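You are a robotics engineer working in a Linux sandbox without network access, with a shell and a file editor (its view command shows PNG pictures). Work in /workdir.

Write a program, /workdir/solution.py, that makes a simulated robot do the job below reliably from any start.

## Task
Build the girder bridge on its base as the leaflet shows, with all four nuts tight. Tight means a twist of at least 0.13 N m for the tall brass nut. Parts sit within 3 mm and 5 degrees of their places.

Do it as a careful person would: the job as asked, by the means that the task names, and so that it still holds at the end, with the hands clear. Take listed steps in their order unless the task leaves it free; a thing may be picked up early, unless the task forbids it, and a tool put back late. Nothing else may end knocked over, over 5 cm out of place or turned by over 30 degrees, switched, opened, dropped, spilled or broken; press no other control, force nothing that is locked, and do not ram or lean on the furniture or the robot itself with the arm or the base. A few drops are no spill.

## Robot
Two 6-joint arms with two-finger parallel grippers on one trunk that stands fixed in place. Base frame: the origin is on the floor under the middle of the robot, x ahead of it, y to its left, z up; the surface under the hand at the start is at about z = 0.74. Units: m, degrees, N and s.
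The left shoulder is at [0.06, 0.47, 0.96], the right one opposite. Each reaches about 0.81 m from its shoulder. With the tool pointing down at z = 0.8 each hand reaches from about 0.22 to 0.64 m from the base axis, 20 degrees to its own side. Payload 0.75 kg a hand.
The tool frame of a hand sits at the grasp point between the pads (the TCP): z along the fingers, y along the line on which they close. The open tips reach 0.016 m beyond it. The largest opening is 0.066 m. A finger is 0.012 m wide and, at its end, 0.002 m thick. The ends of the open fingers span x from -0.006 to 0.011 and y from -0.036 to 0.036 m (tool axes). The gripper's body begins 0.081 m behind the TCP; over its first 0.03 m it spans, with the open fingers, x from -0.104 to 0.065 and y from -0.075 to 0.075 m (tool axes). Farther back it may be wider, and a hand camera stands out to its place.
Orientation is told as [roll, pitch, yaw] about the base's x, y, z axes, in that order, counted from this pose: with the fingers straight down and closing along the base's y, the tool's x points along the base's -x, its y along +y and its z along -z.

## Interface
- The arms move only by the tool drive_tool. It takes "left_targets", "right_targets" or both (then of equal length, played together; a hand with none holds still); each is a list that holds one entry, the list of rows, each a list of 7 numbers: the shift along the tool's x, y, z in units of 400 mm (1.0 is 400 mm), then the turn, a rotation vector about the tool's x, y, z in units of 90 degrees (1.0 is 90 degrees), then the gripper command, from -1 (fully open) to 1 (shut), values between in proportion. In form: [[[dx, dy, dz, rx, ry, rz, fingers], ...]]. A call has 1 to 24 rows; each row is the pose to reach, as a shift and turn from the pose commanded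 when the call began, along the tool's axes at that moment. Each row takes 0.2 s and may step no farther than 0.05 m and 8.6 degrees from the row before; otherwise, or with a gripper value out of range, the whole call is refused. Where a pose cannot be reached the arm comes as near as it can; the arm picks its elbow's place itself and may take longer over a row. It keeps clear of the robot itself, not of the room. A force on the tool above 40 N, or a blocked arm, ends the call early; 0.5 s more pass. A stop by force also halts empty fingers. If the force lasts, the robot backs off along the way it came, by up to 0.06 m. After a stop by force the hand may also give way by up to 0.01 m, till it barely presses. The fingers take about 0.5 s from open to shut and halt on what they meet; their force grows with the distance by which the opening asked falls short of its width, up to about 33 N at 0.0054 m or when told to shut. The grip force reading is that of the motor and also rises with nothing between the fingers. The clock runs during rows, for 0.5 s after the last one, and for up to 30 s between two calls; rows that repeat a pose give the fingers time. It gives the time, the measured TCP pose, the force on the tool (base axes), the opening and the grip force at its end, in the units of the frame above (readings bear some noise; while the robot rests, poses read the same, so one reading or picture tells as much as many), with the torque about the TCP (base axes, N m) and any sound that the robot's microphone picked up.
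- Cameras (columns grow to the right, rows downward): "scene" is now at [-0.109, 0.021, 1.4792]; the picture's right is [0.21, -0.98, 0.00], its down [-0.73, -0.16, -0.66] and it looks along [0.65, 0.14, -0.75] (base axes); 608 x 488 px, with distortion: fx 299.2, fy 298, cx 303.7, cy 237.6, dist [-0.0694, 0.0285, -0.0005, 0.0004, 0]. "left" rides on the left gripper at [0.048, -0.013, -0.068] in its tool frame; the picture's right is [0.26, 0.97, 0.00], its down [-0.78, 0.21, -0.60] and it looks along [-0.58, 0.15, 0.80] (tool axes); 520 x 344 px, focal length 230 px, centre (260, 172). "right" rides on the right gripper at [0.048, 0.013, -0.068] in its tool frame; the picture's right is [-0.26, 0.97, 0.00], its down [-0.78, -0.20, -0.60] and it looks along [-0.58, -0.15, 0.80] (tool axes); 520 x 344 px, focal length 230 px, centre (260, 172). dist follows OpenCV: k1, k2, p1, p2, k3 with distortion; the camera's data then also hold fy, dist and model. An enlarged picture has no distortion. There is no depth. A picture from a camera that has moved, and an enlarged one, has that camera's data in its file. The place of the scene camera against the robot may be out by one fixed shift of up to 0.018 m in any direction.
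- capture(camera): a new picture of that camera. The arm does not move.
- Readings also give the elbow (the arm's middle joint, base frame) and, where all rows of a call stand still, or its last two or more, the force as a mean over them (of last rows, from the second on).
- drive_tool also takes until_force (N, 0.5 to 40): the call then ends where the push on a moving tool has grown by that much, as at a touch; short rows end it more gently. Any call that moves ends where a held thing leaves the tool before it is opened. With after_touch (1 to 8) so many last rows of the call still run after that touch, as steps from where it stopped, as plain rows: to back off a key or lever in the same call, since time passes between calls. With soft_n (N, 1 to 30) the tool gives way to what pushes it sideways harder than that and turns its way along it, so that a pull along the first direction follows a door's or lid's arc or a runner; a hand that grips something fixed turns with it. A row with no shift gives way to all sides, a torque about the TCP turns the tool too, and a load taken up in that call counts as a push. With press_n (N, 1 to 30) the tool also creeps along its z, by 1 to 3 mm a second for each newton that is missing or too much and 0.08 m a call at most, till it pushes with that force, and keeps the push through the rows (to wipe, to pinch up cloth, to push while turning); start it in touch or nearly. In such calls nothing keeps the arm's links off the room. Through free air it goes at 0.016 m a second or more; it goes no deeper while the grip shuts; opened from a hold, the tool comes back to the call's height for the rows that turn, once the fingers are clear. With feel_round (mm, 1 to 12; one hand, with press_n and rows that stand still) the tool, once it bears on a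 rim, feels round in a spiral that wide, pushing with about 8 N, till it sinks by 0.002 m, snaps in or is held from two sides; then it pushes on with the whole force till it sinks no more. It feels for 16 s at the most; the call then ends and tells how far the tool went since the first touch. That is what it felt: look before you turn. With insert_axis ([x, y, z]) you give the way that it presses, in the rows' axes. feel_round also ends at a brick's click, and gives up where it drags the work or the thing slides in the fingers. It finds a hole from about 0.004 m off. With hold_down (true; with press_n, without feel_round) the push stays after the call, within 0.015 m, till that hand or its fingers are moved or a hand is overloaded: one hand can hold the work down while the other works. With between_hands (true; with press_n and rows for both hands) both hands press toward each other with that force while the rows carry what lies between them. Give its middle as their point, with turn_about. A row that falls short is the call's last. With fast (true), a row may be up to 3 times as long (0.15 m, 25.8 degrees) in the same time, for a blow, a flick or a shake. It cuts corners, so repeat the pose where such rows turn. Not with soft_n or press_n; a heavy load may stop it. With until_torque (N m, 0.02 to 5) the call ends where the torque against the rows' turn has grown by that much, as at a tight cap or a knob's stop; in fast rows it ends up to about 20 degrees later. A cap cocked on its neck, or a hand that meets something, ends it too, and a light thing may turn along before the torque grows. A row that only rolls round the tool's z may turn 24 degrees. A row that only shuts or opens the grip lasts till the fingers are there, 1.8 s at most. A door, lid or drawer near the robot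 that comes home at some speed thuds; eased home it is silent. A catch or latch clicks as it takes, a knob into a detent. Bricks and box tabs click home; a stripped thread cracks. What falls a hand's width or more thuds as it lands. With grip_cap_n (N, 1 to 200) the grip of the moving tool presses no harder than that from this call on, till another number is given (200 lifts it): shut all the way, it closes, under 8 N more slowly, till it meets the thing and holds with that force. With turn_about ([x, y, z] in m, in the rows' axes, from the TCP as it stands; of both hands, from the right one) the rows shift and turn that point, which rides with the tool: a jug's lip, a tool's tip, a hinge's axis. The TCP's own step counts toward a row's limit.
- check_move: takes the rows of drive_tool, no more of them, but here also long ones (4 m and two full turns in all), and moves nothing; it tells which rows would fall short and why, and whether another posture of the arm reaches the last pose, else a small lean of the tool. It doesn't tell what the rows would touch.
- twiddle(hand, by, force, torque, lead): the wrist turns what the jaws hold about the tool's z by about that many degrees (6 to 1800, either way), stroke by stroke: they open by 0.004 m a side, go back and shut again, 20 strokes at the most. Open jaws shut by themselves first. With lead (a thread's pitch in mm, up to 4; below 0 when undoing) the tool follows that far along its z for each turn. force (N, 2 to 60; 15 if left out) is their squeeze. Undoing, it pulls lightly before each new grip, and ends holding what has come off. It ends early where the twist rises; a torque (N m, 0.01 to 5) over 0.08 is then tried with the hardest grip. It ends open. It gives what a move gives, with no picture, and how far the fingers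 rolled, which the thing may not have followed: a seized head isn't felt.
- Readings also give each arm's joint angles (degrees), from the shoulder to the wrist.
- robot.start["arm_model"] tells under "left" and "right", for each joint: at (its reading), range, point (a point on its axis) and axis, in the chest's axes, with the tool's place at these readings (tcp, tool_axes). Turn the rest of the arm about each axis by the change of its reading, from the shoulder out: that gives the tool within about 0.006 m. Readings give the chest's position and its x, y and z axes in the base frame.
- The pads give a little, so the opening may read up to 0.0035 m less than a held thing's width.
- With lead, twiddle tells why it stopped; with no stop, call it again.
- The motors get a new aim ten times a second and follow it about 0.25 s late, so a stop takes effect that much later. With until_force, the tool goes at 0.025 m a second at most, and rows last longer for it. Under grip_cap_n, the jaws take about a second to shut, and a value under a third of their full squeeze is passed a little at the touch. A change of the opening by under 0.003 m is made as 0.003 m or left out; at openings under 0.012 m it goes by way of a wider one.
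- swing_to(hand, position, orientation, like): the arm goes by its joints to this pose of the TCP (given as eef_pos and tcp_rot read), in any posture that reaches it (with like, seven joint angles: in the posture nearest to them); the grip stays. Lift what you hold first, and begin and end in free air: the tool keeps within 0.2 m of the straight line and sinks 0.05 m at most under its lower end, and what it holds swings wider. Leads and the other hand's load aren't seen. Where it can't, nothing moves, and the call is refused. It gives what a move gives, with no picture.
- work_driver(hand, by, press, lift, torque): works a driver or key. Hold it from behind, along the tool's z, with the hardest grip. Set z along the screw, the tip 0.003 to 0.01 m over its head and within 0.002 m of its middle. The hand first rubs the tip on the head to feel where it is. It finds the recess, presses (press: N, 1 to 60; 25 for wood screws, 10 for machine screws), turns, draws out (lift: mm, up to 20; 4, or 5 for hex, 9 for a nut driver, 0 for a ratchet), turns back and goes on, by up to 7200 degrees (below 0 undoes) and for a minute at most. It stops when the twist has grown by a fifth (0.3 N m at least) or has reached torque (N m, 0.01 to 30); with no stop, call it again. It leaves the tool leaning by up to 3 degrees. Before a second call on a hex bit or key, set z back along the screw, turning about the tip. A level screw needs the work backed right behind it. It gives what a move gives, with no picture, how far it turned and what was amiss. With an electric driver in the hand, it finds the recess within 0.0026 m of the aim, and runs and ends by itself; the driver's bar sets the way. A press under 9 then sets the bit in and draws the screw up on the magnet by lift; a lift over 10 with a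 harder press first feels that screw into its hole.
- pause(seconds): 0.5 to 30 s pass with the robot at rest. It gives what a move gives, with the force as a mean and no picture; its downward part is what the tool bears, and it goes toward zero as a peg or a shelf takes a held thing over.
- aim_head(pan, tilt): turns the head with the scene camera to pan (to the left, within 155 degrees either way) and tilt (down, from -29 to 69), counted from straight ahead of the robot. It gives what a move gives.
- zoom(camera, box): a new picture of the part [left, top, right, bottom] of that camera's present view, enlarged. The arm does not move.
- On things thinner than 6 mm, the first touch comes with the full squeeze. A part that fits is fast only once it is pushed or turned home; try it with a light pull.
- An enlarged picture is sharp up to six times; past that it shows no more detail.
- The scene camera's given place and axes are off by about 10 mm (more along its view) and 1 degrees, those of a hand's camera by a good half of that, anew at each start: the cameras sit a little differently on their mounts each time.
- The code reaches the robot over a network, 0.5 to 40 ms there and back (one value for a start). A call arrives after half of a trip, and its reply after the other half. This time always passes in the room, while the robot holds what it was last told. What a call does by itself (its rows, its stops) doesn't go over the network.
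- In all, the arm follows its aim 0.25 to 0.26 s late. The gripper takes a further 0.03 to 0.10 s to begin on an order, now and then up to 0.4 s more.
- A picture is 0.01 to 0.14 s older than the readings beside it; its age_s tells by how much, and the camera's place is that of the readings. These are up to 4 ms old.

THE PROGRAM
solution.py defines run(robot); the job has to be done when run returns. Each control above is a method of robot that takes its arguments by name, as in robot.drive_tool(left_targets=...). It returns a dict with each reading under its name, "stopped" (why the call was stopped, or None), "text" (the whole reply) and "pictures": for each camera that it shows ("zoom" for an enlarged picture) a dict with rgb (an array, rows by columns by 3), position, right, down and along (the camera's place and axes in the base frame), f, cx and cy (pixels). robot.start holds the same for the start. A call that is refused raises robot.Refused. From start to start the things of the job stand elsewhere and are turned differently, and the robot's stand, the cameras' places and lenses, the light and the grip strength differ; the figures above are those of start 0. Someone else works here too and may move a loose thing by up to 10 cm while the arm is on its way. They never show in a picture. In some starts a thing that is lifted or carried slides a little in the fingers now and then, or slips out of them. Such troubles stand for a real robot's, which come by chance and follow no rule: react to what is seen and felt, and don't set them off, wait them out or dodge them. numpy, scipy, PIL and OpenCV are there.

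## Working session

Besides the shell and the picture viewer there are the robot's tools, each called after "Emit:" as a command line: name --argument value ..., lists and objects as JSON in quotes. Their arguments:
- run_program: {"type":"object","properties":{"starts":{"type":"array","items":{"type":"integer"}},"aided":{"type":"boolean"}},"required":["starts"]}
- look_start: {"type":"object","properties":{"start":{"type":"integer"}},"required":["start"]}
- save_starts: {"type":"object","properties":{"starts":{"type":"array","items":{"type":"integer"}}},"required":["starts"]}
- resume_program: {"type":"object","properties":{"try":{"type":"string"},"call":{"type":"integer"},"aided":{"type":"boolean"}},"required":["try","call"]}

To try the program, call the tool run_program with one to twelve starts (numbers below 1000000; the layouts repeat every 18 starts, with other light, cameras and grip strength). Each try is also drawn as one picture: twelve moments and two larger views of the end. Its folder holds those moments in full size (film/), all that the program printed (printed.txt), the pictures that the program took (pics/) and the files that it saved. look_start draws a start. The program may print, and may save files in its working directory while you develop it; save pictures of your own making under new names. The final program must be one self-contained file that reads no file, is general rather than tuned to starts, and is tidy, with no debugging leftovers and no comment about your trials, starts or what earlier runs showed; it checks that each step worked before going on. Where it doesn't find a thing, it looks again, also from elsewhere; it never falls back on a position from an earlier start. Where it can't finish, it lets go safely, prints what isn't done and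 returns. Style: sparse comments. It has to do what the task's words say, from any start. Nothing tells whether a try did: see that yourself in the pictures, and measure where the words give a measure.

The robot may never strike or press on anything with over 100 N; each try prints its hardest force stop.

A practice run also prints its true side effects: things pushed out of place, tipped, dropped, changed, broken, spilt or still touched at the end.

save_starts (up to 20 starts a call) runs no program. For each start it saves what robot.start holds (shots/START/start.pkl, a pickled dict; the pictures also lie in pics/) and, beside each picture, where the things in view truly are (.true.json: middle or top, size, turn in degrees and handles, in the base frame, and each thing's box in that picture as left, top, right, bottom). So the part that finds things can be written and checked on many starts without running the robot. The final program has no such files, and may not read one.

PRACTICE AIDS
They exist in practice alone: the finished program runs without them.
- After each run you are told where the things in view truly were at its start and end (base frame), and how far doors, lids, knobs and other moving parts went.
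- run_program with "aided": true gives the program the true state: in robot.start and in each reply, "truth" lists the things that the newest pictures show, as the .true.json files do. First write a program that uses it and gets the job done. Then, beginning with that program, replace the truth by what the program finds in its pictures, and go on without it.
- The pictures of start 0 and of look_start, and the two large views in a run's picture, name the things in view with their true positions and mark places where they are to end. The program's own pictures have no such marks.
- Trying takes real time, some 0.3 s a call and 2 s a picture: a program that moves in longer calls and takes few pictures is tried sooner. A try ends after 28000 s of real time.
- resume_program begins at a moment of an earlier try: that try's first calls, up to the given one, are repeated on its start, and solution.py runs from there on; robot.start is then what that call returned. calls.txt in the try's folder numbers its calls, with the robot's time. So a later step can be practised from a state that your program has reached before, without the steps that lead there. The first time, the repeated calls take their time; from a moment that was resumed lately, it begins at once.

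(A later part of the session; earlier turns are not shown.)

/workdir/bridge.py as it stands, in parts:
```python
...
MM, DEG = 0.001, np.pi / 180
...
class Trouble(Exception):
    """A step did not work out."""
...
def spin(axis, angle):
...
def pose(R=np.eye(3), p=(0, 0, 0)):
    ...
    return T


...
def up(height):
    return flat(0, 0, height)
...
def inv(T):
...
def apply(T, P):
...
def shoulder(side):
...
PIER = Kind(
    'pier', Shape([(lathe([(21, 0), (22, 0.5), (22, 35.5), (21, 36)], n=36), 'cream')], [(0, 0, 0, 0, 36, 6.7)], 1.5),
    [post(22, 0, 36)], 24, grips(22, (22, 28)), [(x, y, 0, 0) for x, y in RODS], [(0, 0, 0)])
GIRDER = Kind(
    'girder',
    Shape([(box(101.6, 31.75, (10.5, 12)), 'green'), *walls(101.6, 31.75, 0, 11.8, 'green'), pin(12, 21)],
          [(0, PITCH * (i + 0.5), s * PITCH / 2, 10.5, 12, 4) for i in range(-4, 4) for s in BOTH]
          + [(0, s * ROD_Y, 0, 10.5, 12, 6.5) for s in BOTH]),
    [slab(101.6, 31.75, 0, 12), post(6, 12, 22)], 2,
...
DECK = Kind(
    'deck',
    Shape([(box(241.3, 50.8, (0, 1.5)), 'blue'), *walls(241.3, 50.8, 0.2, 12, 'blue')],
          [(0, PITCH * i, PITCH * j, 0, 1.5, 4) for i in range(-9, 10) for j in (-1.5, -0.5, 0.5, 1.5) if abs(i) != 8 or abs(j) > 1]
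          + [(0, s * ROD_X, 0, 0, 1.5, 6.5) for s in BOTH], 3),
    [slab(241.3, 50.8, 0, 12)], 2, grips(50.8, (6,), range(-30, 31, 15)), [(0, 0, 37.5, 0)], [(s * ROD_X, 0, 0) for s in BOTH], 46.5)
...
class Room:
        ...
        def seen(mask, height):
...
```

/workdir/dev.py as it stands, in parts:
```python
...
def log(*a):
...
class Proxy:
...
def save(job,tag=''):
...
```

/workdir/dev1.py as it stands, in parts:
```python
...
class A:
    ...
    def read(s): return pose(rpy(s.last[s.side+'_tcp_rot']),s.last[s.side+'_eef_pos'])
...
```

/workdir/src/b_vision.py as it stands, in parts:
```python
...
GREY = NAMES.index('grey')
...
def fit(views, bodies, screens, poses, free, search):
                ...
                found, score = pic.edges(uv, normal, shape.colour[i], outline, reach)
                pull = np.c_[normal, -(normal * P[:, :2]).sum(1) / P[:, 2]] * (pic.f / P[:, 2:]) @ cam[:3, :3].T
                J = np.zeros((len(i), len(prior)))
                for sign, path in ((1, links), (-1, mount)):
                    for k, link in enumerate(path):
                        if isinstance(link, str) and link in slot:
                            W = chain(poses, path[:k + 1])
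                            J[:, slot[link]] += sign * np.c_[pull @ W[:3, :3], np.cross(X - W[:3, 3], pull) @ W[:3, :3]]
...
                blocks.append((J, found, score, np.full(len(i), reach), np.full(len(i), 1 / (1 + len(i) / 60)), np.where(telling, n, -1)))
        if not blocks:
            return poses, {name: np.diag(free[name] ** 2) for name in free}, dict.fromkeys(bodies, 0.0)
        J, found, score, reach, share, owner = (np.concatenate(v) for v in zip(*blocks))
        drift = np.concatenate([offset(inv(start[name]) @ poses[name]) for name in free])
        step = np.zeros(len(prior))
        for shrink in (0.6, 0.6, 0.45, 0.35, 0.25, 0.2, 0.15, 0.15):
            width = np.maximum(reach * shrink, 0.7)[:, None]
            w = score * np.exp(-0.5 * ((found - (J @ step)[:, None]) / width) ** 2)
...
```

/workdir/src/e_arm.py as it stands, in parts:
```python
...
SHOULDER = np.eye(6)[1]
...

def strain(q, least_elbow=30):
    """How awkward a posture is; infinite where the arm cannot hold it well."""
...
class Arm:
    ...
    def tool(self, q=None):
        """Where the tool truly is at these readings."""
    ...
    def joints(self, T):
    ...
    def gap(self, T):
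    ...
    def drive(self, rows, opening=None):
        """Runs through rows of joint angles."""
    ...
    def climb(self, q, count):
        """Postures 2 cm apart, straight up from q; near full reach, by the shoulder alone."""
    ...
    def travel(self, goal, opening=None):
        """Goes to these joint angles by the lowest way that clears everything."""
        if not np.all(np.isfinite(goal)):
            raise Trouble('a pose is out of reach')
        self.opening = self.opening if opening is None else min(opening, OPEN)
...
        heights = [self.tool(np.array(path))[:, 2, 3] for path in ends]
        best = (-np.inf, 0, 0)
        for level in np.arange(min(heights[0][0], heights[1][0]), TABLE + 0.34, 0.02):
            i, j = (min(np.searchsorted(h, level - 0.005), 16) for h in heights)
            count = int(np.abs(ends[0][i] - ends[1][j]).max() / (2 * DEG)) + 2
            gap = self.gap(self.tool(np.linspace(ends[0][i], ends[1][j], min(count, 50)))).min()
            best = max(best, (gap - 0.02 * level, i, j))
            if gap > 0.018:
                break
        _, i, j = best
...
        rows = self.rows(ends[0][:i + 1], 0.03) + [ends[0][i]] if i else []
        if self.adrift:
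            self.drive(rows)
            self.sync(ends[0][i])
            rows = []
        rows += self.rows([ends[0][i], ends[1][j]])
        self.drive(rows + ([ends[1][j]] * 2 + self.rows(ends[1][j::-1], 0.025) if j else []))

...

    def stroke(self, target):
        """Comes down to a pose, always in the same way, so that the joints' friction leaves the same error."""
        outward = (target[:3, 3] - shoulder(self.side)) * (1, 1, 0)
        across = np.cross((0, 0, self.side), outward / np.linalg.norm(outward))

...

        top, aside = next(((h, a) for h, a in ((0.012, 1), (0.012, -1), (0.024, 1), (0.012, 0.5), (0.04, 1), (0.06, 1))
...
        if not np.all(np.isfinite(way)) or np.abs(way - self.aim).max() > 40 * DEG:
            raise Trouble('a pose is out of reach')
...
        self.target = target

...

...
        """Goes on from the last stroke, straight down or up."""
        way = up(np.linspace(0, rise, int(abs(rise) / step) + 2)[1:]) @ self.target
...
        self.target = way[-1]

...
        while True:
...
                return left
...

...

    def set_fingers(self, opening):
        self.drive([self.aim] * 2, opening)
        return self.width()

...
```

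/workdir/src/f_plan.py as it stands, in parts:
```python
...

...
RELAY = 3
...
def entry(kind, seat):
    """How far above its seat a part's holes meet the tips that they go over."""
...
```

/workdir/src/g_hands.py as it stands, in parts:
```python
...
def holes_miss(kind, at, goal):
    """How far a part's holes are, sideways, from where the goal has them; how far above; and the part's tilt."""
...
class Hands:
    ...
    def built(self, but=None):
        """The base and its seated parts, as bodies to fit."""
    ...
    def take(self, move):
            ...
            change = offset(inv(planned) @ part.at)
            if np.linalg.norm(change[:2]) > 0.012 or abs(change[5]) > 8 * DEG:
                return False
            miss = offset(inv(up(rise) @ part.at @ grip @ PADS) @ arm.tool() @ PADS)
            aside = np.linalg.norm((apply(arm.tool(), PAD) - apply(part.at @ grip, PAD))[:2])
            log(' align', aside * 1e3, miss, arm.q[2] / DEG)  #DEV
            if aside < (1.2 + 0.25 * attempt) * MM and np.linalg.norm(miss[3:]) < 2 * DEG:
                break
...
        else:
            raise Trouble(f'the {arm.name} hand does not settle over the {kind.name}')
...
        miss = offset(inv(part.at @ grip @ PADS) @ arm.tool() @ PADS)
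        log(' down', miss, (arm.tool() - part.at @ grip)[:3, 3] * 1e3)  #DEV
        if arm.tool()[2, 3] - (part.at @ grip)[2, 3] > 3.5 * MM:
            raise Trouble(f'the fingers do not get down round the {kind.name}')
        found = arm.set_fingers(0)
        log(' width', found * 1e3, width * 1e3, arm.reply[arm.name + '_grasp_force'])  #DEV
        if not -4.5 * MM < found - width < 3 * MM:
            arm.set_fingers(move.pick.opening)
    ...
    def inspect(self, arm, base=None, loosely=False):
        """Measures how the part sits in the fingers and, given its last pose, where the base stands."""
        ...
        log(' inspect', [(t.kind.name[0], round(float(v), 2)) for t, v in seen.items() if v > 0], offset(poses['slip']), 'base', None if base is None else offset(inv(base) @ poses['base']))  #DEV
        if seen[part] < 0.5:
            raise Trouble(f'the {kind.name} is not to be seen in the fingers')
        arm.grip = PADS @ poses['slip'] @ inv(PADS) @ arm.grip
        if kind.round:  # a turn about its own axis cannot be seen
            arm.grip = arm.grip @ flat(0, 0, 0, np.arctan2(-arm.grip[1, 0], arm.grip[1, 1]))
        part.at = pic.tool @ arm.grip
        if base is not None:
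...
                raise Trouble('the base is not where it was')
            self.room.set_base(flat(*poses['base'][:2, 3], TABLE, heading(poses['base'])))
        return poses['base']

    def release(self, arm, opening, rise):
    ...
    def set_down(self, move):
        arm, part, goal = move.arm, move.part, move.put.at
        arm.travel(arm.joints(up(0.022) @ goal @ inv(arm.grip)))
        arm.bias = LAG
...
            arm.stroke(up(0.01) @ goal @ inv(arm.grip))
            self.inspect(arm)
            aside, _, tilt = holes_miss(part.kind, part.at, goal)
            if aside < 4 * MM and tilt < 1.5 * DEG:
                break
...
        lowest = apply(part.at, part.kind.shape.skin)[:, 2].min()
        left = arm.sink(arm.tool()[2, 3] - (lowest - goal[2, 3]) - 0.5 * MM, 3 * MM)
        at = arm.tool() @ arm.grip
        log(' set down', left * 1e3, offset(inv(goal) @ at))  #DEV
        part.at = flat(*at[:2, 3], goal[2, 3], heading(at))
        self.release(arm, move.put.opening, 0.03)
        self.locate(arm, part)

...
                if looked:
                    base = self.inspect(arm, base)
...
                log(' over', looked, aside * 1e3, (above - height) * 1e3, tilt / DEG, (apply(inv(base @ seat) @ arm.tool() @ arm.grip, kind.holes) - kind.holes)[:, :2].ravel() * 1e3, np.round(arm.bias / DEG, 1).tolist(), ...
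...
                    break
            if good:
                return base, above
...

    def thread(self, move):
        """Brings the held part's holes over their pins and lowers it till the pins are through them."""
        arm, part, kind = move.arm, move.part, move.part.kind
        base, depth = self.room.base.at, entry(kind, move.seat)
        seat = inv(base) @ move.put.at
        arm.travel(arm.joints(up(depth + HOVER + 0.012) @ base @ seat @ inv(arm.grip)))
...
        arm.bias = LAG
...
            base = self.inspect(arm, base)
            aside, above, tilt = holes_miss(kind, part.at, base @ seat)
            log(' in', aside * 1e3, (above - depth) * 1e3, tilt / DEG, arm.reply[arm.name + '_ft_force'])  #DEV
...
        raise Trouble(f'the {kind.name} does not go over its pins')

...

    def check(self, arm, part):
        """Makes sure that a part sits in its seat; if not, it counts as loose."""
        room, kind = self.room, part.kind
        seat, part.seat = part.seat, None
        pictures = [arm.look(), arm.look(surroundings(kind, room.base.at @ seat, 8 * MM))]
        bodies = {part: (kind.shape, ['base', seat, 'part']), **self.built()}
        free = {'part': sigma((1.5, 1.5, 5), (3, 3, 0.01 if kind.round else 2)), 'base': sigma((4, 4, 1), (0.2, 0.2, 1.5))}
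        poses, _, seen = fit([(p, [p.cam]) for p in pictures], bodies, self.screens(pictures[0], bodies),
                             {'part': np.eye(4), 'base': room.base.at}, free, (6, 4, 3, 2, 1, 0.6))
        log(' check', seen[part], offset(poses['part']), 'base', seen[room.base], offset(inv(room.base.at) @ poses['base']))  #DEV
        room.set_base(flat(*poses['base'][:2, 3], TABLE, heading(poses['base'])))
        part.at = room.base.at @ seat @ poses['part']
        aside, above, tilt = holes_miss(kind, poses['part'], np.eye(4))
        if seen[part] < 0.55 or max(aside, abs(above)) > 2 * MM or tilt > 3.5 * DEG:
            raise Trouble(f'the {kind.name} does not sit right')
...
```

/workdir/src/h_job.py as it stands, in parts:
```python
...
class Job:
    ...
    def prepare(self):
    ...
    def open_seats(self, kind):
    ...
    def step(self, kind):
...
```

```bash
cd /workdir
python - <<'E'
p='src/e_arm.py'; s=open(p).read()
a=s.index("LAG = np"); b=s.index("\n",a)
s=s[:a]+"""# what the soft joints need on top of a posture: on the way, at the end of a stroke down, and further for going up again
SAG, LAG, REVERSE = np.array([(0, -1.1, -0.7, 0, 0, 0), (0.18, -0.5, -0.15, 0, -0.15, -0.16), (0, -1.2, -0.8, 0, 0.4, 0)]) * DEG"""+s[b:]
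a=s.index("        ends = self.climb(self.aim, 16)"); 
s=s.replace("ends = self.climb(self.aim, 16), self.climb(goal, 16)","ends = self.climb(self.q, 16), self.climb(goal, 16)")
s=s.replace("""        rows = self.rows(ends[0][:i + 1], 0.03) + [ends[0][i]] if i else []
""","""        ends = np.array(ends) + SAG
        rows = self.rows(ends[0][:i + 1], 0.03) + [ends[0][i]] if i else []
""")
a=s.index("    def stroke(self"); b=s.index("    def set_fingers")
s=s[:a]+'''    def stroke(self, target):
        """Comes down to a pose, always in the same way, so that the joints' friction leaves the same error."""
        outward = (target[:3, 3] - shoulder(self.side)) * (1, 1, 0)
        across = np.cross((0, 0, self.side), outward / np.linalg.norm(outward))

        def at(height, aside=0.0, lift=0.0):
            T = pose(spin(2, aside * self.side * 3 * DEG) @ target[:3, :3], target[:3, 3] + aside * 8 * MM * across + (0, 0, height))
            return self.joints(T) - SHOULDER * lift * DEG

        top, aside = next(((h, a) for h, a in ((0.012, 1), (0.012, -1), (0.024, 1), (0.012, 0.5), (0.04, 1), (0.06, 1))
                           if np.all(np.isfinite(at(h, a))) and self.gap(self.tool(at(h, a, 0.7))) > 4 * MM), (0.012, 0.3))
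        way = [at(top, aside, 2.5), at(top, aside / 2, 1.5), at(top, 0, 0.6)] + [at(h) for h in np.arange(top, 0.011, -0.008)]
        way = np.array(way + [at(h * MM) for h in (10, 8, 6, 4, 2, 0)]) + self.bias
        if not np.all(np.isfinite(way)) or np.abs(way - self.aim).max() > 40 * DEG:
            raise Trouble('a pose is out of reach')
        self.drive(self.rows([self.aim, way[0]], 0.03)[1:] + list(way))
        self.target = target

    def learn(self, attempt):
        self.bias = self.bias + max(1 / (1 + attempt / 2), 0.4) * (self.joints(self.target) - self.q)

    def shift(self, rise, step=2 * MM):
        """Goes on from the last stroke, straight down or up."""
        way = up(np.linspace(0, rise, int(abs(rise) / step) + 2)[1:]) @ self.target
        q = self.joints(way)
        q = q[np.isfinite(strain(q, 12))] if rise > 0 else q
        self.drive(list(q + self.bias + REVERSE * (rise > 0)))
        self.target = way[-1]

    def sink(self, height, give, step=2 * MM):
        """Goes on down to a height, unless the tool is held up by more than `give`; tells how far above it ends."""
        while True:
            left, behind = self.tool()[2, 3] - (height, self.target[2, 3])
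            if left < MM or behind > give:
                return left
            self.shift(-min(left, 0.024, give + 0.012 - behind), step)

    def stir(self, radius, yaw=0.0):
        """Works the tool round in a small circle, so that what it presses on a pin's tip can slip over it."""
        t = np.arange(9) * np.pi / 4
        way = pose(spin(2, yaw * np.sin(1.5 * t)) @ self.target[:3, :3], self.target[:3, 3] + radius * np.c_[np.cos(t), np.sin(t), 0 * t])
        self.drive(list(self.joints(np.array([*way, self.target])) + self.bias))

'''+s[b:]
open(p,'w').write(s)

p='src/f_plan.py'; s=open(p).read()
s=s.replace("HOVER = 5 * MM","HOVER = 7 * MM")
open(p,'w').write(s)

p='src/g_hands.py'; s=open(p).read()
s=s.replace("""            arm.learn()
        else:
            raise Trouble(f'the {arm.name} hand does not settle""","""            arm.learn(attempt)
        else:
            raise Trouble(f'the {arm.name} hand does not settle""")
s=s.replace("arm.sink((part.at @ grip)[2, 3], 3 * MM)","arm.sink((part.at @ grip)[2, 3], 4 * MM, 3 * MM)")
s=s.replace("""        for _ in range(4):
            arm.stroke(up(0.01) @ goal""","""        for attempt in range(4):
            arm.stroke(up(0.01) @ goal""")
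s=s.replace("""                break
            arm.learn()
        lowest""","""                break
            arm.learn(attempt)
        lowest""")
s=s.replace("(lowest - goal[2, 3]) - 0.5 * MM)","(lowest - goal[2, 3]) - 0.5 * MM, 3 * MM)")
a=s.index("    def thread(self"); b=s.index("    def check(self")
s=s[:a]+'''    def line_up(self, arm, base, seat, height):
        """Hovers with the held part's holes exactly over their pins; gives the base's pose and the holes' height."""
        kind = arm.held.kind
        for attempt in range(12):
            arm.stroke(up(height) @ base @ seat @ inv(arm.grip))
            for looked in (False, True):
                if looked:
                    base = self.inspect(arm, base)
                aside, above, tilt = holes_miss(kind, arm.tool() @ arm.grip, base @ seat)
                good = aside < (0.6 + 0.08 * attempt) * MM and tilt < (0.8 + 0.08 * attempt) * DEG and abs(above - height) < 4 * MM
                log(' over', looked, aside * 1e3, (above - height) * 1e3, tilt / DEG, (apply(inv(base @ seat) @ arm.tool() @ arm.grip, kind.holes) - kind.holes)[:, :2].ravel() * 1e3, np.round(arm.bias / DEG, 1).tolist(), arm.q[2] / DEG)  #DEV
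                if not good and attempt % 4 < 3:
                    break
            if good:
                return base, above
            arm.learn(attempt)
        raise Trouble(f'the {arm.name} hand does not settle over the pins')

    def thread(self, move):
        """Brings the held part's holes over their pins and lowers it till the pins are through them."""
        arm, part, kind = move.arm, move.part, move.part.kind
        base, depth = self.room.base.at, entry(kind, move.seat)
        seat = inv(base) @ move.put.at
        arm.travel(arm.joints(up(depth + HOVER + 0.012) @ base @ seat @ inv(arm.grip)))
        arm.drive([arm.aim])
        base = self.inspect(arm, base, loosely=True)
        arm.bias = LAG
        for _ in range(5):
            base, above = self.line_up(arm, base, seat, depth + HOVER)
            inside = arm.tool()[2, 3] - above + max(depth - 0.011, 0)
            left = arm.sink(inside, 7 * MM)
            log(' sink', left * 1e3, (arm.tool()[2, 3] - arm.target[2, 3]) * 1e3, arm.reply[arm.name + '_ft_force'])  #DEV
            if left > 3 * MM:
                arm.stir(3.5 * MM, (len(kind.holes) - 1) * DEG)
            base = self.inspect(arm, base)
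            aside, above, tilt = holes_miss(kind, part.at, base @ seat)
            log(' in', aside * 1e3, (above - depth) * 1e3, tilt / DEG, arm.reply[arm.name + '_ft_force'])  #DEV
            if aside < 1.8 * MM and above < depth - 5 * MM and tilt < 4 * DEG:
                return above
            arm.shift(arm.tool()[2, 3] - arm.target[2, 3] + depth + HOVER + 0.005 - above, 4 * MM)
        raise Trouble(f'the {kind.name} does not go over its pins')

    def seat(self, move):
        arm, part = move.arm, move.part
        above = self.thread(move)
        height = arm.tool()[2, 3] - above + min(move.put.drop, above) + 0.5 * MM
        for _ in range(3):
            left = arm.sink(height, 6 * MM, 4 * MM)
            log(' seat', left * 1e3, (arm.tool()[2, 3] - arm.target[2, 3]) * 1e3, arm.reply[arm.name + '_ft_force'])  #DEV
            if left < 3 * MM:
                break
            arm.stir(2.5 * MM)
        part.seat = move.seat
        self.release(arm, move.put.opening, 0.03)
        self.check(arm, part)

'''+s[b:]
s=s.replace("""            if max(seen[thing] for thing in self.built()) < 0.55:
""","""            if max(seen[thing] for thing in self.built()) < 0.5:
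""")
open(p,'w').write(s)

p='src/b_vision.py'; s=open(p).read()
s=s.replace("""                telling = outline & (shape.colour[i] != GREY) & (shape.depth[i] == 0)
""","""                telling = outline & (shape.depth[i] == 0)
                coloured = telling & (shape.colour[i] != GREY)
                telling = coloured if coloured.sum() > 12 else telling
""")
open(p,'w').write(s)
E
./build.sh; cat > solution.py <<'E'
import sys; sys.path.insert(0,'/workdir')
from dev import *
def run(robot):
    job=Job(Proxy(robot))
    try:
        job.prepare(); save(job)
        for kind in (PIER,GIRDER,DECK):
            while job.open_seats(kind):
                job.step(kind); save(job)
    except Exception:
        log(traceback.format_exc()); print(traceback.format_exc()[-100:])
E
sed -i 's/np.abs(a\[:3\]).max()<0.2 and S.get(.six.,1)/np.abs(a[:3]).max()<0.1/' dev.py; sed -i "s/log('calibrated', arm.error\[:6\] \/ DEG,/log('calibrated', np.round(arm.error[:6] \/ DEG, 1).tolist(),/" src/h_job.py; ./build.sh
```

```text
(no output)
```

Emit:
run_program --starts '[0,15,4]'

```text
start 0: the program ran to its end; ended at 736 s after 441 calls; force stops 0; side effects: bridge deck is still touched; picture: runs/018_start0/film.png
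truly, at the start (base frame, m): bridge base middle [0.528, -0.025, 0.798], turned -90.0 degrees; cream pier middle [0.651, 0.213, 0.758], turned 172.0 degrees; cream pier middle [0.695, 0.276, 0.758], turned -94.0 degrees; cream pier middle [0.559, 0.312, 0.758], turned -140.0 degrees; cream pier middle [0.624, 0.13, 0.758], turned 175.0 degrees; green cross girder middle [0.527, 0.168, 0.75], turned 3.0 degrees; green cross girder middle [0.368, 0.154, 0.75], turned -14.0 degrees; blue bridge deck middle [0.413, -0.025, 0.746], turned -90.0 degrees; red side truss middle [0.352, -0.072, 0.77], turned 83.0 degrees; red side truss middle [0.284, 0.038, 0.77], turned 91.0 degrees; yellow top tie middle [0.3, 0.303, 0.746], turned -102.0 degrees; yellow top tie middle [0.406, 0.326, 0.746], turned -105.0 degrees; yellow top tie middle [0.744, 0.364, 0.746], turned 18.0 degrees; yellow top tie middle [0.351, 0.269, 0.746], turned -88.0 degrees; tall brass nut middle [0.476, -0.239, 0.745], turned 135.0 degrees; tall brass nut middle [0.542, -0.232, 0.745], turned -141.0 degrees
truly, at the end (base frame, m): bridge base middle [0.534, -0.032, 0.798], turned -91.0 degrees; cream pier middle [0.494, -0.132, 0.774], turned -124.0 degrees; cream pier middle [0.497, 0.07, 0.774], turned -171.0 degrees; cream pier middle [0.573, 0.07, 0.774], turned 142.0 degrees; green cross girder middle [0.535, 0.07, 0.792], turned -1.0 degrees; green cross girder middle [0.533, -0.133, 0.792], turned 179.0 degrees; blue bridge deck middle [0.531, -0.044, 0.814], turned -90.0 degrees; red side truss middle [0.352, -0.072, 0.77], turned 83.0 degrees; red side truss middle [0.284, 0.038, 0.77], turned 91.0 degrees; yellow top tie middle [0.3, 0.303, 0.746], turned -102.0 degrees; yellow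 top tie middle [0.406, 0.326, 0.746], turned -105.0 degrees; yellow top tie middle [0.744, 0.364, 0.746], turned 18.0 degrees; yellow top tie middle [0.351, 0.269, 0.746], turned -88.0 degrees; tall brass nut middle [0.476, -0.239, 0.745], turned 135.0 degrees; tall brass nut middle [0.542, -0.232, 0.745], turned -141.0 degrees; tall brass nut middle [0.455, -0.3, 0.745], turned 158.0 degrees
le(f'the {kind.name} does not go over its pins')
bridge.Trouble: the deck does not go over its pins

start 15: the program ran to its end; ended at 236 s after 163 calls; force stops 0; side effects: bridge pier2 is still touched; picture: runs/018_start15/film.png
truly, at the start (base frame, m): bridge base middle [0.529, -0.224, 0.798], turned -89.0 degrees; cream pier middle [0.414, 0.199, 0.758], turned -15.0 degrees; cream pier middle [0.466, 0.17, 0.758], turned -47.0 degrees; cream pier middle [0.355, 0.184, 0.758], turned -110.0 degrees; cream pier middle [0.59, 0.247, 0.758], turned 101.0 degrees; green cross girder middle [0.603, -0.003, 0.75], turned 32.0 degrees; green cross girder middle [0.436, 0.004, 0.75], turned 163.0 degrees; blue bridge deck middle [0.422, -0.191, 0.746], turned -89.0 degrees; red side truss middle [0.357, -0.198, 0.77], turned -90.0 degrees; red side truss middle [0.296, -0.247, 0.77], turned -100.0 degrees; yellow top tie middle [0.285, -0.038, 0.746], turned 105.0 degrees; yellow top tie middle [0.543, 0.139, 0.746], turned -136.0 degrees; yellow top tie middle [0.427, 0.101, 0.746], turned -20.0 degrees; yellow top tie middle [0.653, 0.168, 0.746], turned 148.0 degrees; tall brass nut middle [0.63, -0.301, 0.745], turned -71.0 degrees; tall brass nut middle [0.661, -0.177, 0.745], turned -67.0 degrees
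truly, at the end (base frame, m): bridge base middle [0.524, -0.223, 0.798], turned -87.0 degrees; cream pier middle [0.414, 0.199, 0.758], turned -15.0 degrees; cream pier middle [0.466, 0.17, 0.758], turned -47.0 degrees; cream pier middle [0.555, -0.121, 0.883], turned -83.0 degrees; cream pier middle [0.59, 0.247, 0.758], turned 101.0 degrees; green cross girder middle [0.603, -0.003, 0.75], turned 32.0 degrees; green cross girder middle [0.436, 0.004, 0.75], turned 163.0 degrees; blue bridge deck middle [0.422, -0.191, 0.746], turned -89.0 degrees; red side truss middle [0.357, -0.198, 0.77], turned -90.0 degrees; red side truss middle [0.296, -0.247, 0.77], turned -100.0 degrees; yellow top tie middle [0.285, -0.038, 0.746], turned 105.0 degrees; yellow top tie middle [0.543, 0.139, 0.746], turned -136.0 degrees; yellow top tie middle [0.427, 0.101, 0.746], turned -20.0 degrees; yellow top tie middle [0.653, 0.168, 0.746], turned 148.0 degrees; tall brass nut middle [0.563, -0.461, 0.745], turned 131.0 degrees; tall brass nut middle [0.67, -0.377, 0.745], turned -134.0 degrees
le(f'the {kind.name} does not go over its pins')
bridge.Trouble: the pier does not go over its pins

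start 4: the program ran to its end; ended at 119 s after 79 calls; force stops 0; side effects: none; picture: runs/018_start4/film.png
truly, at the start (base frame, m): bridge base middle [0.526, -0.085, 0.798], turned -88.0 degrees; cream pier middle [0.443, 0.324, 0.758], turned 146.0 degrees; cream pier middle [0.635, 0.165, 0.758], turned 15.0 degrees; cream pier middle [0.596, 0.115, 0.758], turned -149.0 degrees; cream pier middle [0.595, 0.232, 0.758], turned 56.0 degrees; green cross girder middle [0.314, 0.052, 0.75], turned 165.0 degrees; green cross girder middle [0.356, 0.122, 0.75], turned 10.0 degrees; blue bridge deck middle [0.413, -0.048, 0.746], turned -90.0 degrees; red side truss middle [0.342, -0.123, 0.77], turned -86.0 degrees; red side truss middle [0.281, -0.199, 0.77], turned -92.0 degrees; yellow top tie middle [0.31, 0.28, 0.746], turned 25.0 degrees; yellow top tie middle [0.52, 0.163, 0.746], turned 71.0 degrees; yellow top tie middle [0.406, 0.212, 0.746], turned -84.0 degrees; yellow top tie middle [0.457, 0.214, 0.746], turned -104.0 degrees; tall brass nut middle [0.63, -0.168, 0.745], turned -59.0 degrees; tall brass nut middle [0.632, -0.114, 0.745], turned -174.0 degrees
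truly, at the end (base frame, m): bridge base middle [0.526, -0.085, 0.798], turned -88.0 degrees; cream pier middle [0.443, 0.324, 0.758], turned 146.0 degrees; cream pier middle [0.635, 0.165, 0.758], turned 15.0 degrees; cream pier middle [0.596, 0.115, 0.758], turned -149.0 degrees; cream pier middle [0.672, 0.229, 0.758], turned 63.0 degrees; green cross girder middle [0.314, 0.052, 0.75], turned 165.0 degrees; green cross girder middle [0.356, 0.122, 0.75], turned 10.0 degrees; blue bridge deck middle [0.413, -0.048, 0.746], turned -90.0 degrees; red side truss middle [0.342, -0.123, 0.77], turned -86.0 degrees; red side truss middle [0.281, -0.199, 0.77], turned -92.0 degrees; yellow top tie middle [0.31, 0.28, 0.746], turned 25.0 degrees; yellow top tie middle [0.52, 0.163, 0.746], turned 71.0 degrees; yellow top tie middle [0.406, 0.212, 0.746], turned -84.0 degrees; yellow top tie middle [0.457, 0.214, 0.746], turned -104.0 degrees; tall brass nut middle [0.63, -0.168, 0.745], turned -59.0 degrees; tall brass nut middle [0.632, -0.114, 0.745], turned -174.0 degrees
 raise Trouble(f'the {kind.name} is not where it was')
bridge.Trouble: the pier is not where it was
```

```bash
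cd /workdir; grep -v "locate\|inspect\|CHECK" runs/018_start0/log.txt | cut -c1-150 | sed 's/over False/over/' | awk '/MOVE deck/{f=1} !f' | cut -d']' -f2- | cut -c1-110 | grep -v "align" | head -120
```

```text
 survey [529.8 -19.9] -90.03 missing [0, 0, 0, 0, 0, 0]
 calibrated [-0.1, -0.6, -0.1, 3.8, -3.3, 0.8] [-10.1  10.4   1.8   0.1   0.6   0.7] [ 1.9 -7.5  0.7  0.2  0.2
 calibrated [0.1, -0.4, 0.4, -3.5, -0.5, -4.0] [ 1.5  9.5  2.1 -0.6  0.2  0.7] [ -0.3   1.  -12.    0.3   0.5 
 MOVE pier l lean -8 pad [-2.5  0.  21.9] c 0.1=0.0+0.0 drop 0 [561.3 317.1]->[491.7  81.7 755.6] SEAT
  down [-0.1 -1.1  1.4 -0.  -0.  -0. ] [-0.  -1.1 -1.4]
  width 20.40 22.00 33.10
  over 1.20 -1.47 0.18 [-0.7  0.9] [0.2, -0.5, -0.2, 0.0, -0.2, -0.2] 41.99
  over 1.38 0.02 0.06 [-1.2 -0.6] [0.2, -0.6, -0.2, 0.1, -0.2, -0.4] 42.76
  over 0.91 -0.47 0.20 [-0.9 -0.3] [0.2, -0.3, -0.7, 0.1, 0.1, -0.3] 42.24
  over 1.46 0.10 0.10 [1.1 1. ] [0.2, -0.3, -0.8, -0.0, 0.2, -0.2] 41.07
  over True 0.64 -0.69 0.42 [0.4 0.5] [0.2, -0.3, -0.8, -0.0, 0.2, -0.2] 41.17
  sink -0.55 -0.78 [-3.1, 2.9, 0.4]
  in 0.55 -11.71 0.30 [-3.1, 2.9, 0.4]
  seat 0.59 0.29 [-0.5, 0.9, 3.8]
  check 0.99 [ 0.4 -0.1  0.1 -0.   0.1 -0. ] base 0.87 [ 0.2  0.1  0.5 -0.1  0.1 -0.1]
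 MOVE pier l lean -30 pad [-2.2  0.  27.8] c 1.2=0.0+0.1 drop 0 [625.5 134.9]->[568.1  81.4 755.6] SEAT
  down [-0.8  1.8  0.7 -0.3 -0.3 -0.2] [ 1.7  1.  -0.2]
  width 19.50 22.00 32.80
  over 2.39 -2.08 0.43 [-1.9  1.4] [0.2, -0.5, -0.2, 0.0, -0.2, -0.2] 51.89
  over 1.69 0.26 0.11 [-0.6 -1.6] [0.3, -0.8, 0.2, 0.3, -0.5, -0.6] 52.15
  over 1.02 0.29 0.12 [-0.4 -0.9] [0.2, -0.8, 0.2, 0.3, -0.6, -0.4] 52.55
  over 1.91 0.25 0.10 [-1.9  0. ] [0.2, -0.7, 0.0, 0.4, -0.5, -0.5] 52.85
  over True 2.02 -0.79 0.18 [-2.   0.1] [0.2, -0.7, 0.0, 0.4, -0.5, -0.5] 52.55
  over 0.48 -0.00 0.22 [-0.3 -0.4] [0.2, -0.6, -0.1, 0.4, -0.4, -0.5] 51.74
  over True 0.60 -0.59 0.14 [ 0.1 -0.6] [0.2, -0.6, -0.1, 0.4, -0.4, -0.5] 51.40
  sink 0.13 -0.21 [0.2, 0.0, 4.1]
  in 0.66 -11.27 1.56 [0.2, 0.0, 4.1]
  seat -0.37 -0.04 [1.1, 0.2, 2.3]
  check 1.00 [-0.6  0.   0.6  0.3  0.  -0. ] base 0.85 [ 0.6  1.   0.3 -0.4  0.  -0. ]
 MOVE pier l lean -22 pad [-2.3  0.  27.8] c 1.8=0.0+0.0 drop 0 [652.6 218.1]->[500.5  -0.4 755.6] 
  down [ 1.5  0.1 -0.7 -0.1  0.3 -0. ] [-1.3  0.8  0.1]
  width 19.20 22.00 33.10
  set down 1.76 [ 0.9  0.2  1.1 -0.  -0.2 -0.3]
 MOVE pier r lean -15 pad [-2.4  0.  21.9] c 0.3=0.0+0.0 drop 0 [501.1  -1. ]->[ 568.1 -122.3  755.6] SEAT
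  down [-0.7 -0.4 -0.6  0.1  0.1 -0.1] [0.7 0.2 0.7]
  width 20.40 22.00 33.60
  over 1.29 -2.69 0.17 [-1.  -0.8] [0.2, -0.5, -0.2, 0.0, -0.2, -0.2] 52.78
  over 2.33 2.55 0.08 [2.2 0.6] [0.2, -0.3, -1.0, 0.1, 0.4, -0.1] 50.66
  over 0.92 0.72 0.18 [ 0.9 -0.1] [0.2, -0.6, -0.2, 0.0, -0.2, -0.1] 52.06
  over 0.76 -1.06 0.25 [-0.4  0.7] [0.2, -0.5, -0.2, 0.1, -0.1, -0.3] 52.05
  over True 1.46 -1.03 0.26 [-1.2  0.9] [0.2, -0.5, -0.2, 0.1, -0.1, -0.3] 51.91
  over 0.38 -0.77 0.07 [-0.   0.4] [0.2, -0.5, -0.2, 0.0, -0.2, -0.2] 51.54
  over True 0.84 -1.27 0.38 [-0.6  0.6] [0.2, -0.5, -0.2, 0.0, -0.2, -0.2] 51.49
  sink -0.31 -0.21 [3.1, 1.8, 3.6]
  in 0.62 -12.70 1.22 [3.1, 1.8, 3.6]
  seat 0.72 0.72 [1.0, 0.8, 3.6]
  check 1.00 [ 0.1 -0.2  0.7  0.2 -0.   0. ] base 1.00 [-0.  -0.3  1.2 -0.3  0.1  0.1]
 MOVE pier l lean -30 pad [-2.2  0.  27.8] c 2.4=0.0+0.0 drop 0 [696.3 280.9]->[500.2 -40.6 755.6] 
  down [-0.7  0.2  0.5  0.  -0.1  0.3] [ 0.8 -0.  -0.1]
  width 20.40 22.00 32.70
  set down 1.73 [ 0.9  0.7  1.1 -0.2 -0.1  0.1]
 MOVE pier r lean -8 pad [-2.5  0.  21.9] c 0.1=0.0+0.0 drop 0 [500.9 -40.8]->[ 491.8 -122.2  755.6] SEAT
  down [-0.9  1.  -0.4  0.   0.  -0.2] [-0.1  1.3  0.5]
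  width 20.40 22.00 32.90
  over 1.33 0.46 0.05 [ 0.1 -1.3] [0.2, -0.5, -0.2, 0.0, -0.2, -0.2] 65.60
  over 1.61 -0.78 0.11 [-0.6  1.5] [0.3, -0.5, -0.0, 0.0, -0.3, -0.1] 65.98
  over 1.57 -0.07 0.20 [1.5 0.3] [0.3, -0.5, -0.2, 0.0, -0.2, -0.1] 65.51
  over 1.07 -0.19 0.15 [-0.   1.1] [0.2, -0.6, -0.0, -0.0, -0.2, -0.0] 65.84
  over True 0.89 -0.44 0.14 [0.3 0.8] [0.2, -0.6, -0.0, -0.0, -0.2, -0.0] 65.73
  over 0.62 -0.59 0.14 [-0.5 -0.3] [0.2, -0.6, -0.0, -0.1, -0.2, -0.0] 65.78
  over True 0.58 -0.73 0.13 [-0.5 -0.4] [0.2, -0.6, -0.0, -0.1, -0.2, -0.0] 65.61
  sink -0.03 -0.28 [1.7, 1.3, 3.5]
  in 0.30 -10.73 0.16 [1.7, 1.3, 3.5]
  seat 0.68 0.44 [3.3, 1.6, 3.0]
  check 0.99 [-0.1  0.2  0.4 -0.1 -0.   0. ] base 0.94 [ 0.2  0.1  1.1 -0.   0.   0. ]
 MOVE girder l lean -22 pad [0.  0.  6.7] c 0.9=0.1+0.1 drop 0 [528.4 173.3]->[530.9  80.7 781.1] SEAT
  down [ 2.   0.9  0.2 -0.2  0.4  0.1] [-1.7  0.8 -0.9]
  width 31.20 31.75 32.80
  over 1.18 -1.87 0.60 [-0.5 -0.7 -0.5 -1.1] [0.2, -0.5, -0.2, 0.0, -0.2, -0.2] 48.05
  over 1.81 -1.95 0.28 [-0.1  1.7 -0.1  1.8] [0.2, -1.1, 0.7, -0.5, -0.7, 0.4] 49.74
  over 0.86 -0.89 0.15 [-0.   0.9 -0.   0.7] [0.2, -0.9, 0.1, -0.3, -0.4, 0.2] 49.13
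  over 0.73 2.55 0.23 [ 0.7 -0.3  0.7 -0.2] [0.2, -0.9, -0.1, -0.2, -0.3, 0.2] 48.63
  over True 0.61 2.42 0.19 [ 0.6 -0.2  0.6 -0.2] [0.2, -0.9, -0.1, -0.2, -0.3, 0.2] 48.71
  sink -0.25 2.27 [0.8, 0.1, 3.1]
  in 0.73 -11.07 0.08 [0.8, 0.1, 3.1]
  seat 0.82 2.39 [0.6, 0.9, 3.1]
  check 0.96 [ 0.8 -0.3  0.3  0.2  0.2 -0.1] base 0.76 [ 0.4 -0.3  0.3  0.1  0.   0.2]
 MOVE girder l lean 0 pad [0. 0. 6.] c 1.6=0.0+0.1 drop 0 [370.5 159.5]->[370. 160. 740.] 
  down [ 0.3 -0.5 -0.4 -0.3  0.4  0.2] [-0.4 -0.5  0.4]
  width 31.20 31.75 33.10
  set down 0.80 [-0.6  1.3  0.5  0.3  0.3  0. ]
 MOVE girder r lean -30 pad [0. 0. 7.] c 1.5=0.2+0.2 drop 0 [371.2 159.9]->[ 530.9 -121.8  781.1] SEAT
  down [ 3.7 -0.2 -0.8 -0.   1.3 -0.1] [-1.1 -3.1 -1.1]
  width 31.20 31.75 33.10
  over 1.64 -0.15 0.38 [-1.6  0.3 -1.6  0.5] [0.2, -0.5, -0.2, 0.0, -0.2, -0.2] 79.53
  over 0.96 -0.65 0.30 [0.6 0.5 0.6 0.7] [0.1, -0.4, -0.2, -0.5, -0.3, 0.3] 79.09
  over 2.04 -0.97 0.13 [ 1.2 -1.4  1.2 -1.6] [0.1, -0.6, 0.0, -0.5, -0.4, 0.5] 79.66
  over 0.34 0.81 0.24 [ 0.3 -0.1  0.3 -0.2] [0.2, -0.6, -0.1, -0.3, -0.3, 0.3] 79.49
  over True 0.52 1.49 0.27 [0.3 0.2 0.3 0.5] [0.2, -0.6, -0.1, -0.3, -0.3, 0.3] 79.46
  sink 0.71 1.43 [1.8, 1.1, 2.9]
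  in 0.80 -9.77 0.07 [1.8, 1.1, 2.9]
  seat 0.67 1.18 [2.0, 1.7, 4.8]
  check 0.98 [ 0.1  0.3  0.8 -0.5  0.1  0. ] base 0.68 [ 0.1 -0.5  0.6  0.1  0.1 -0.1]
```

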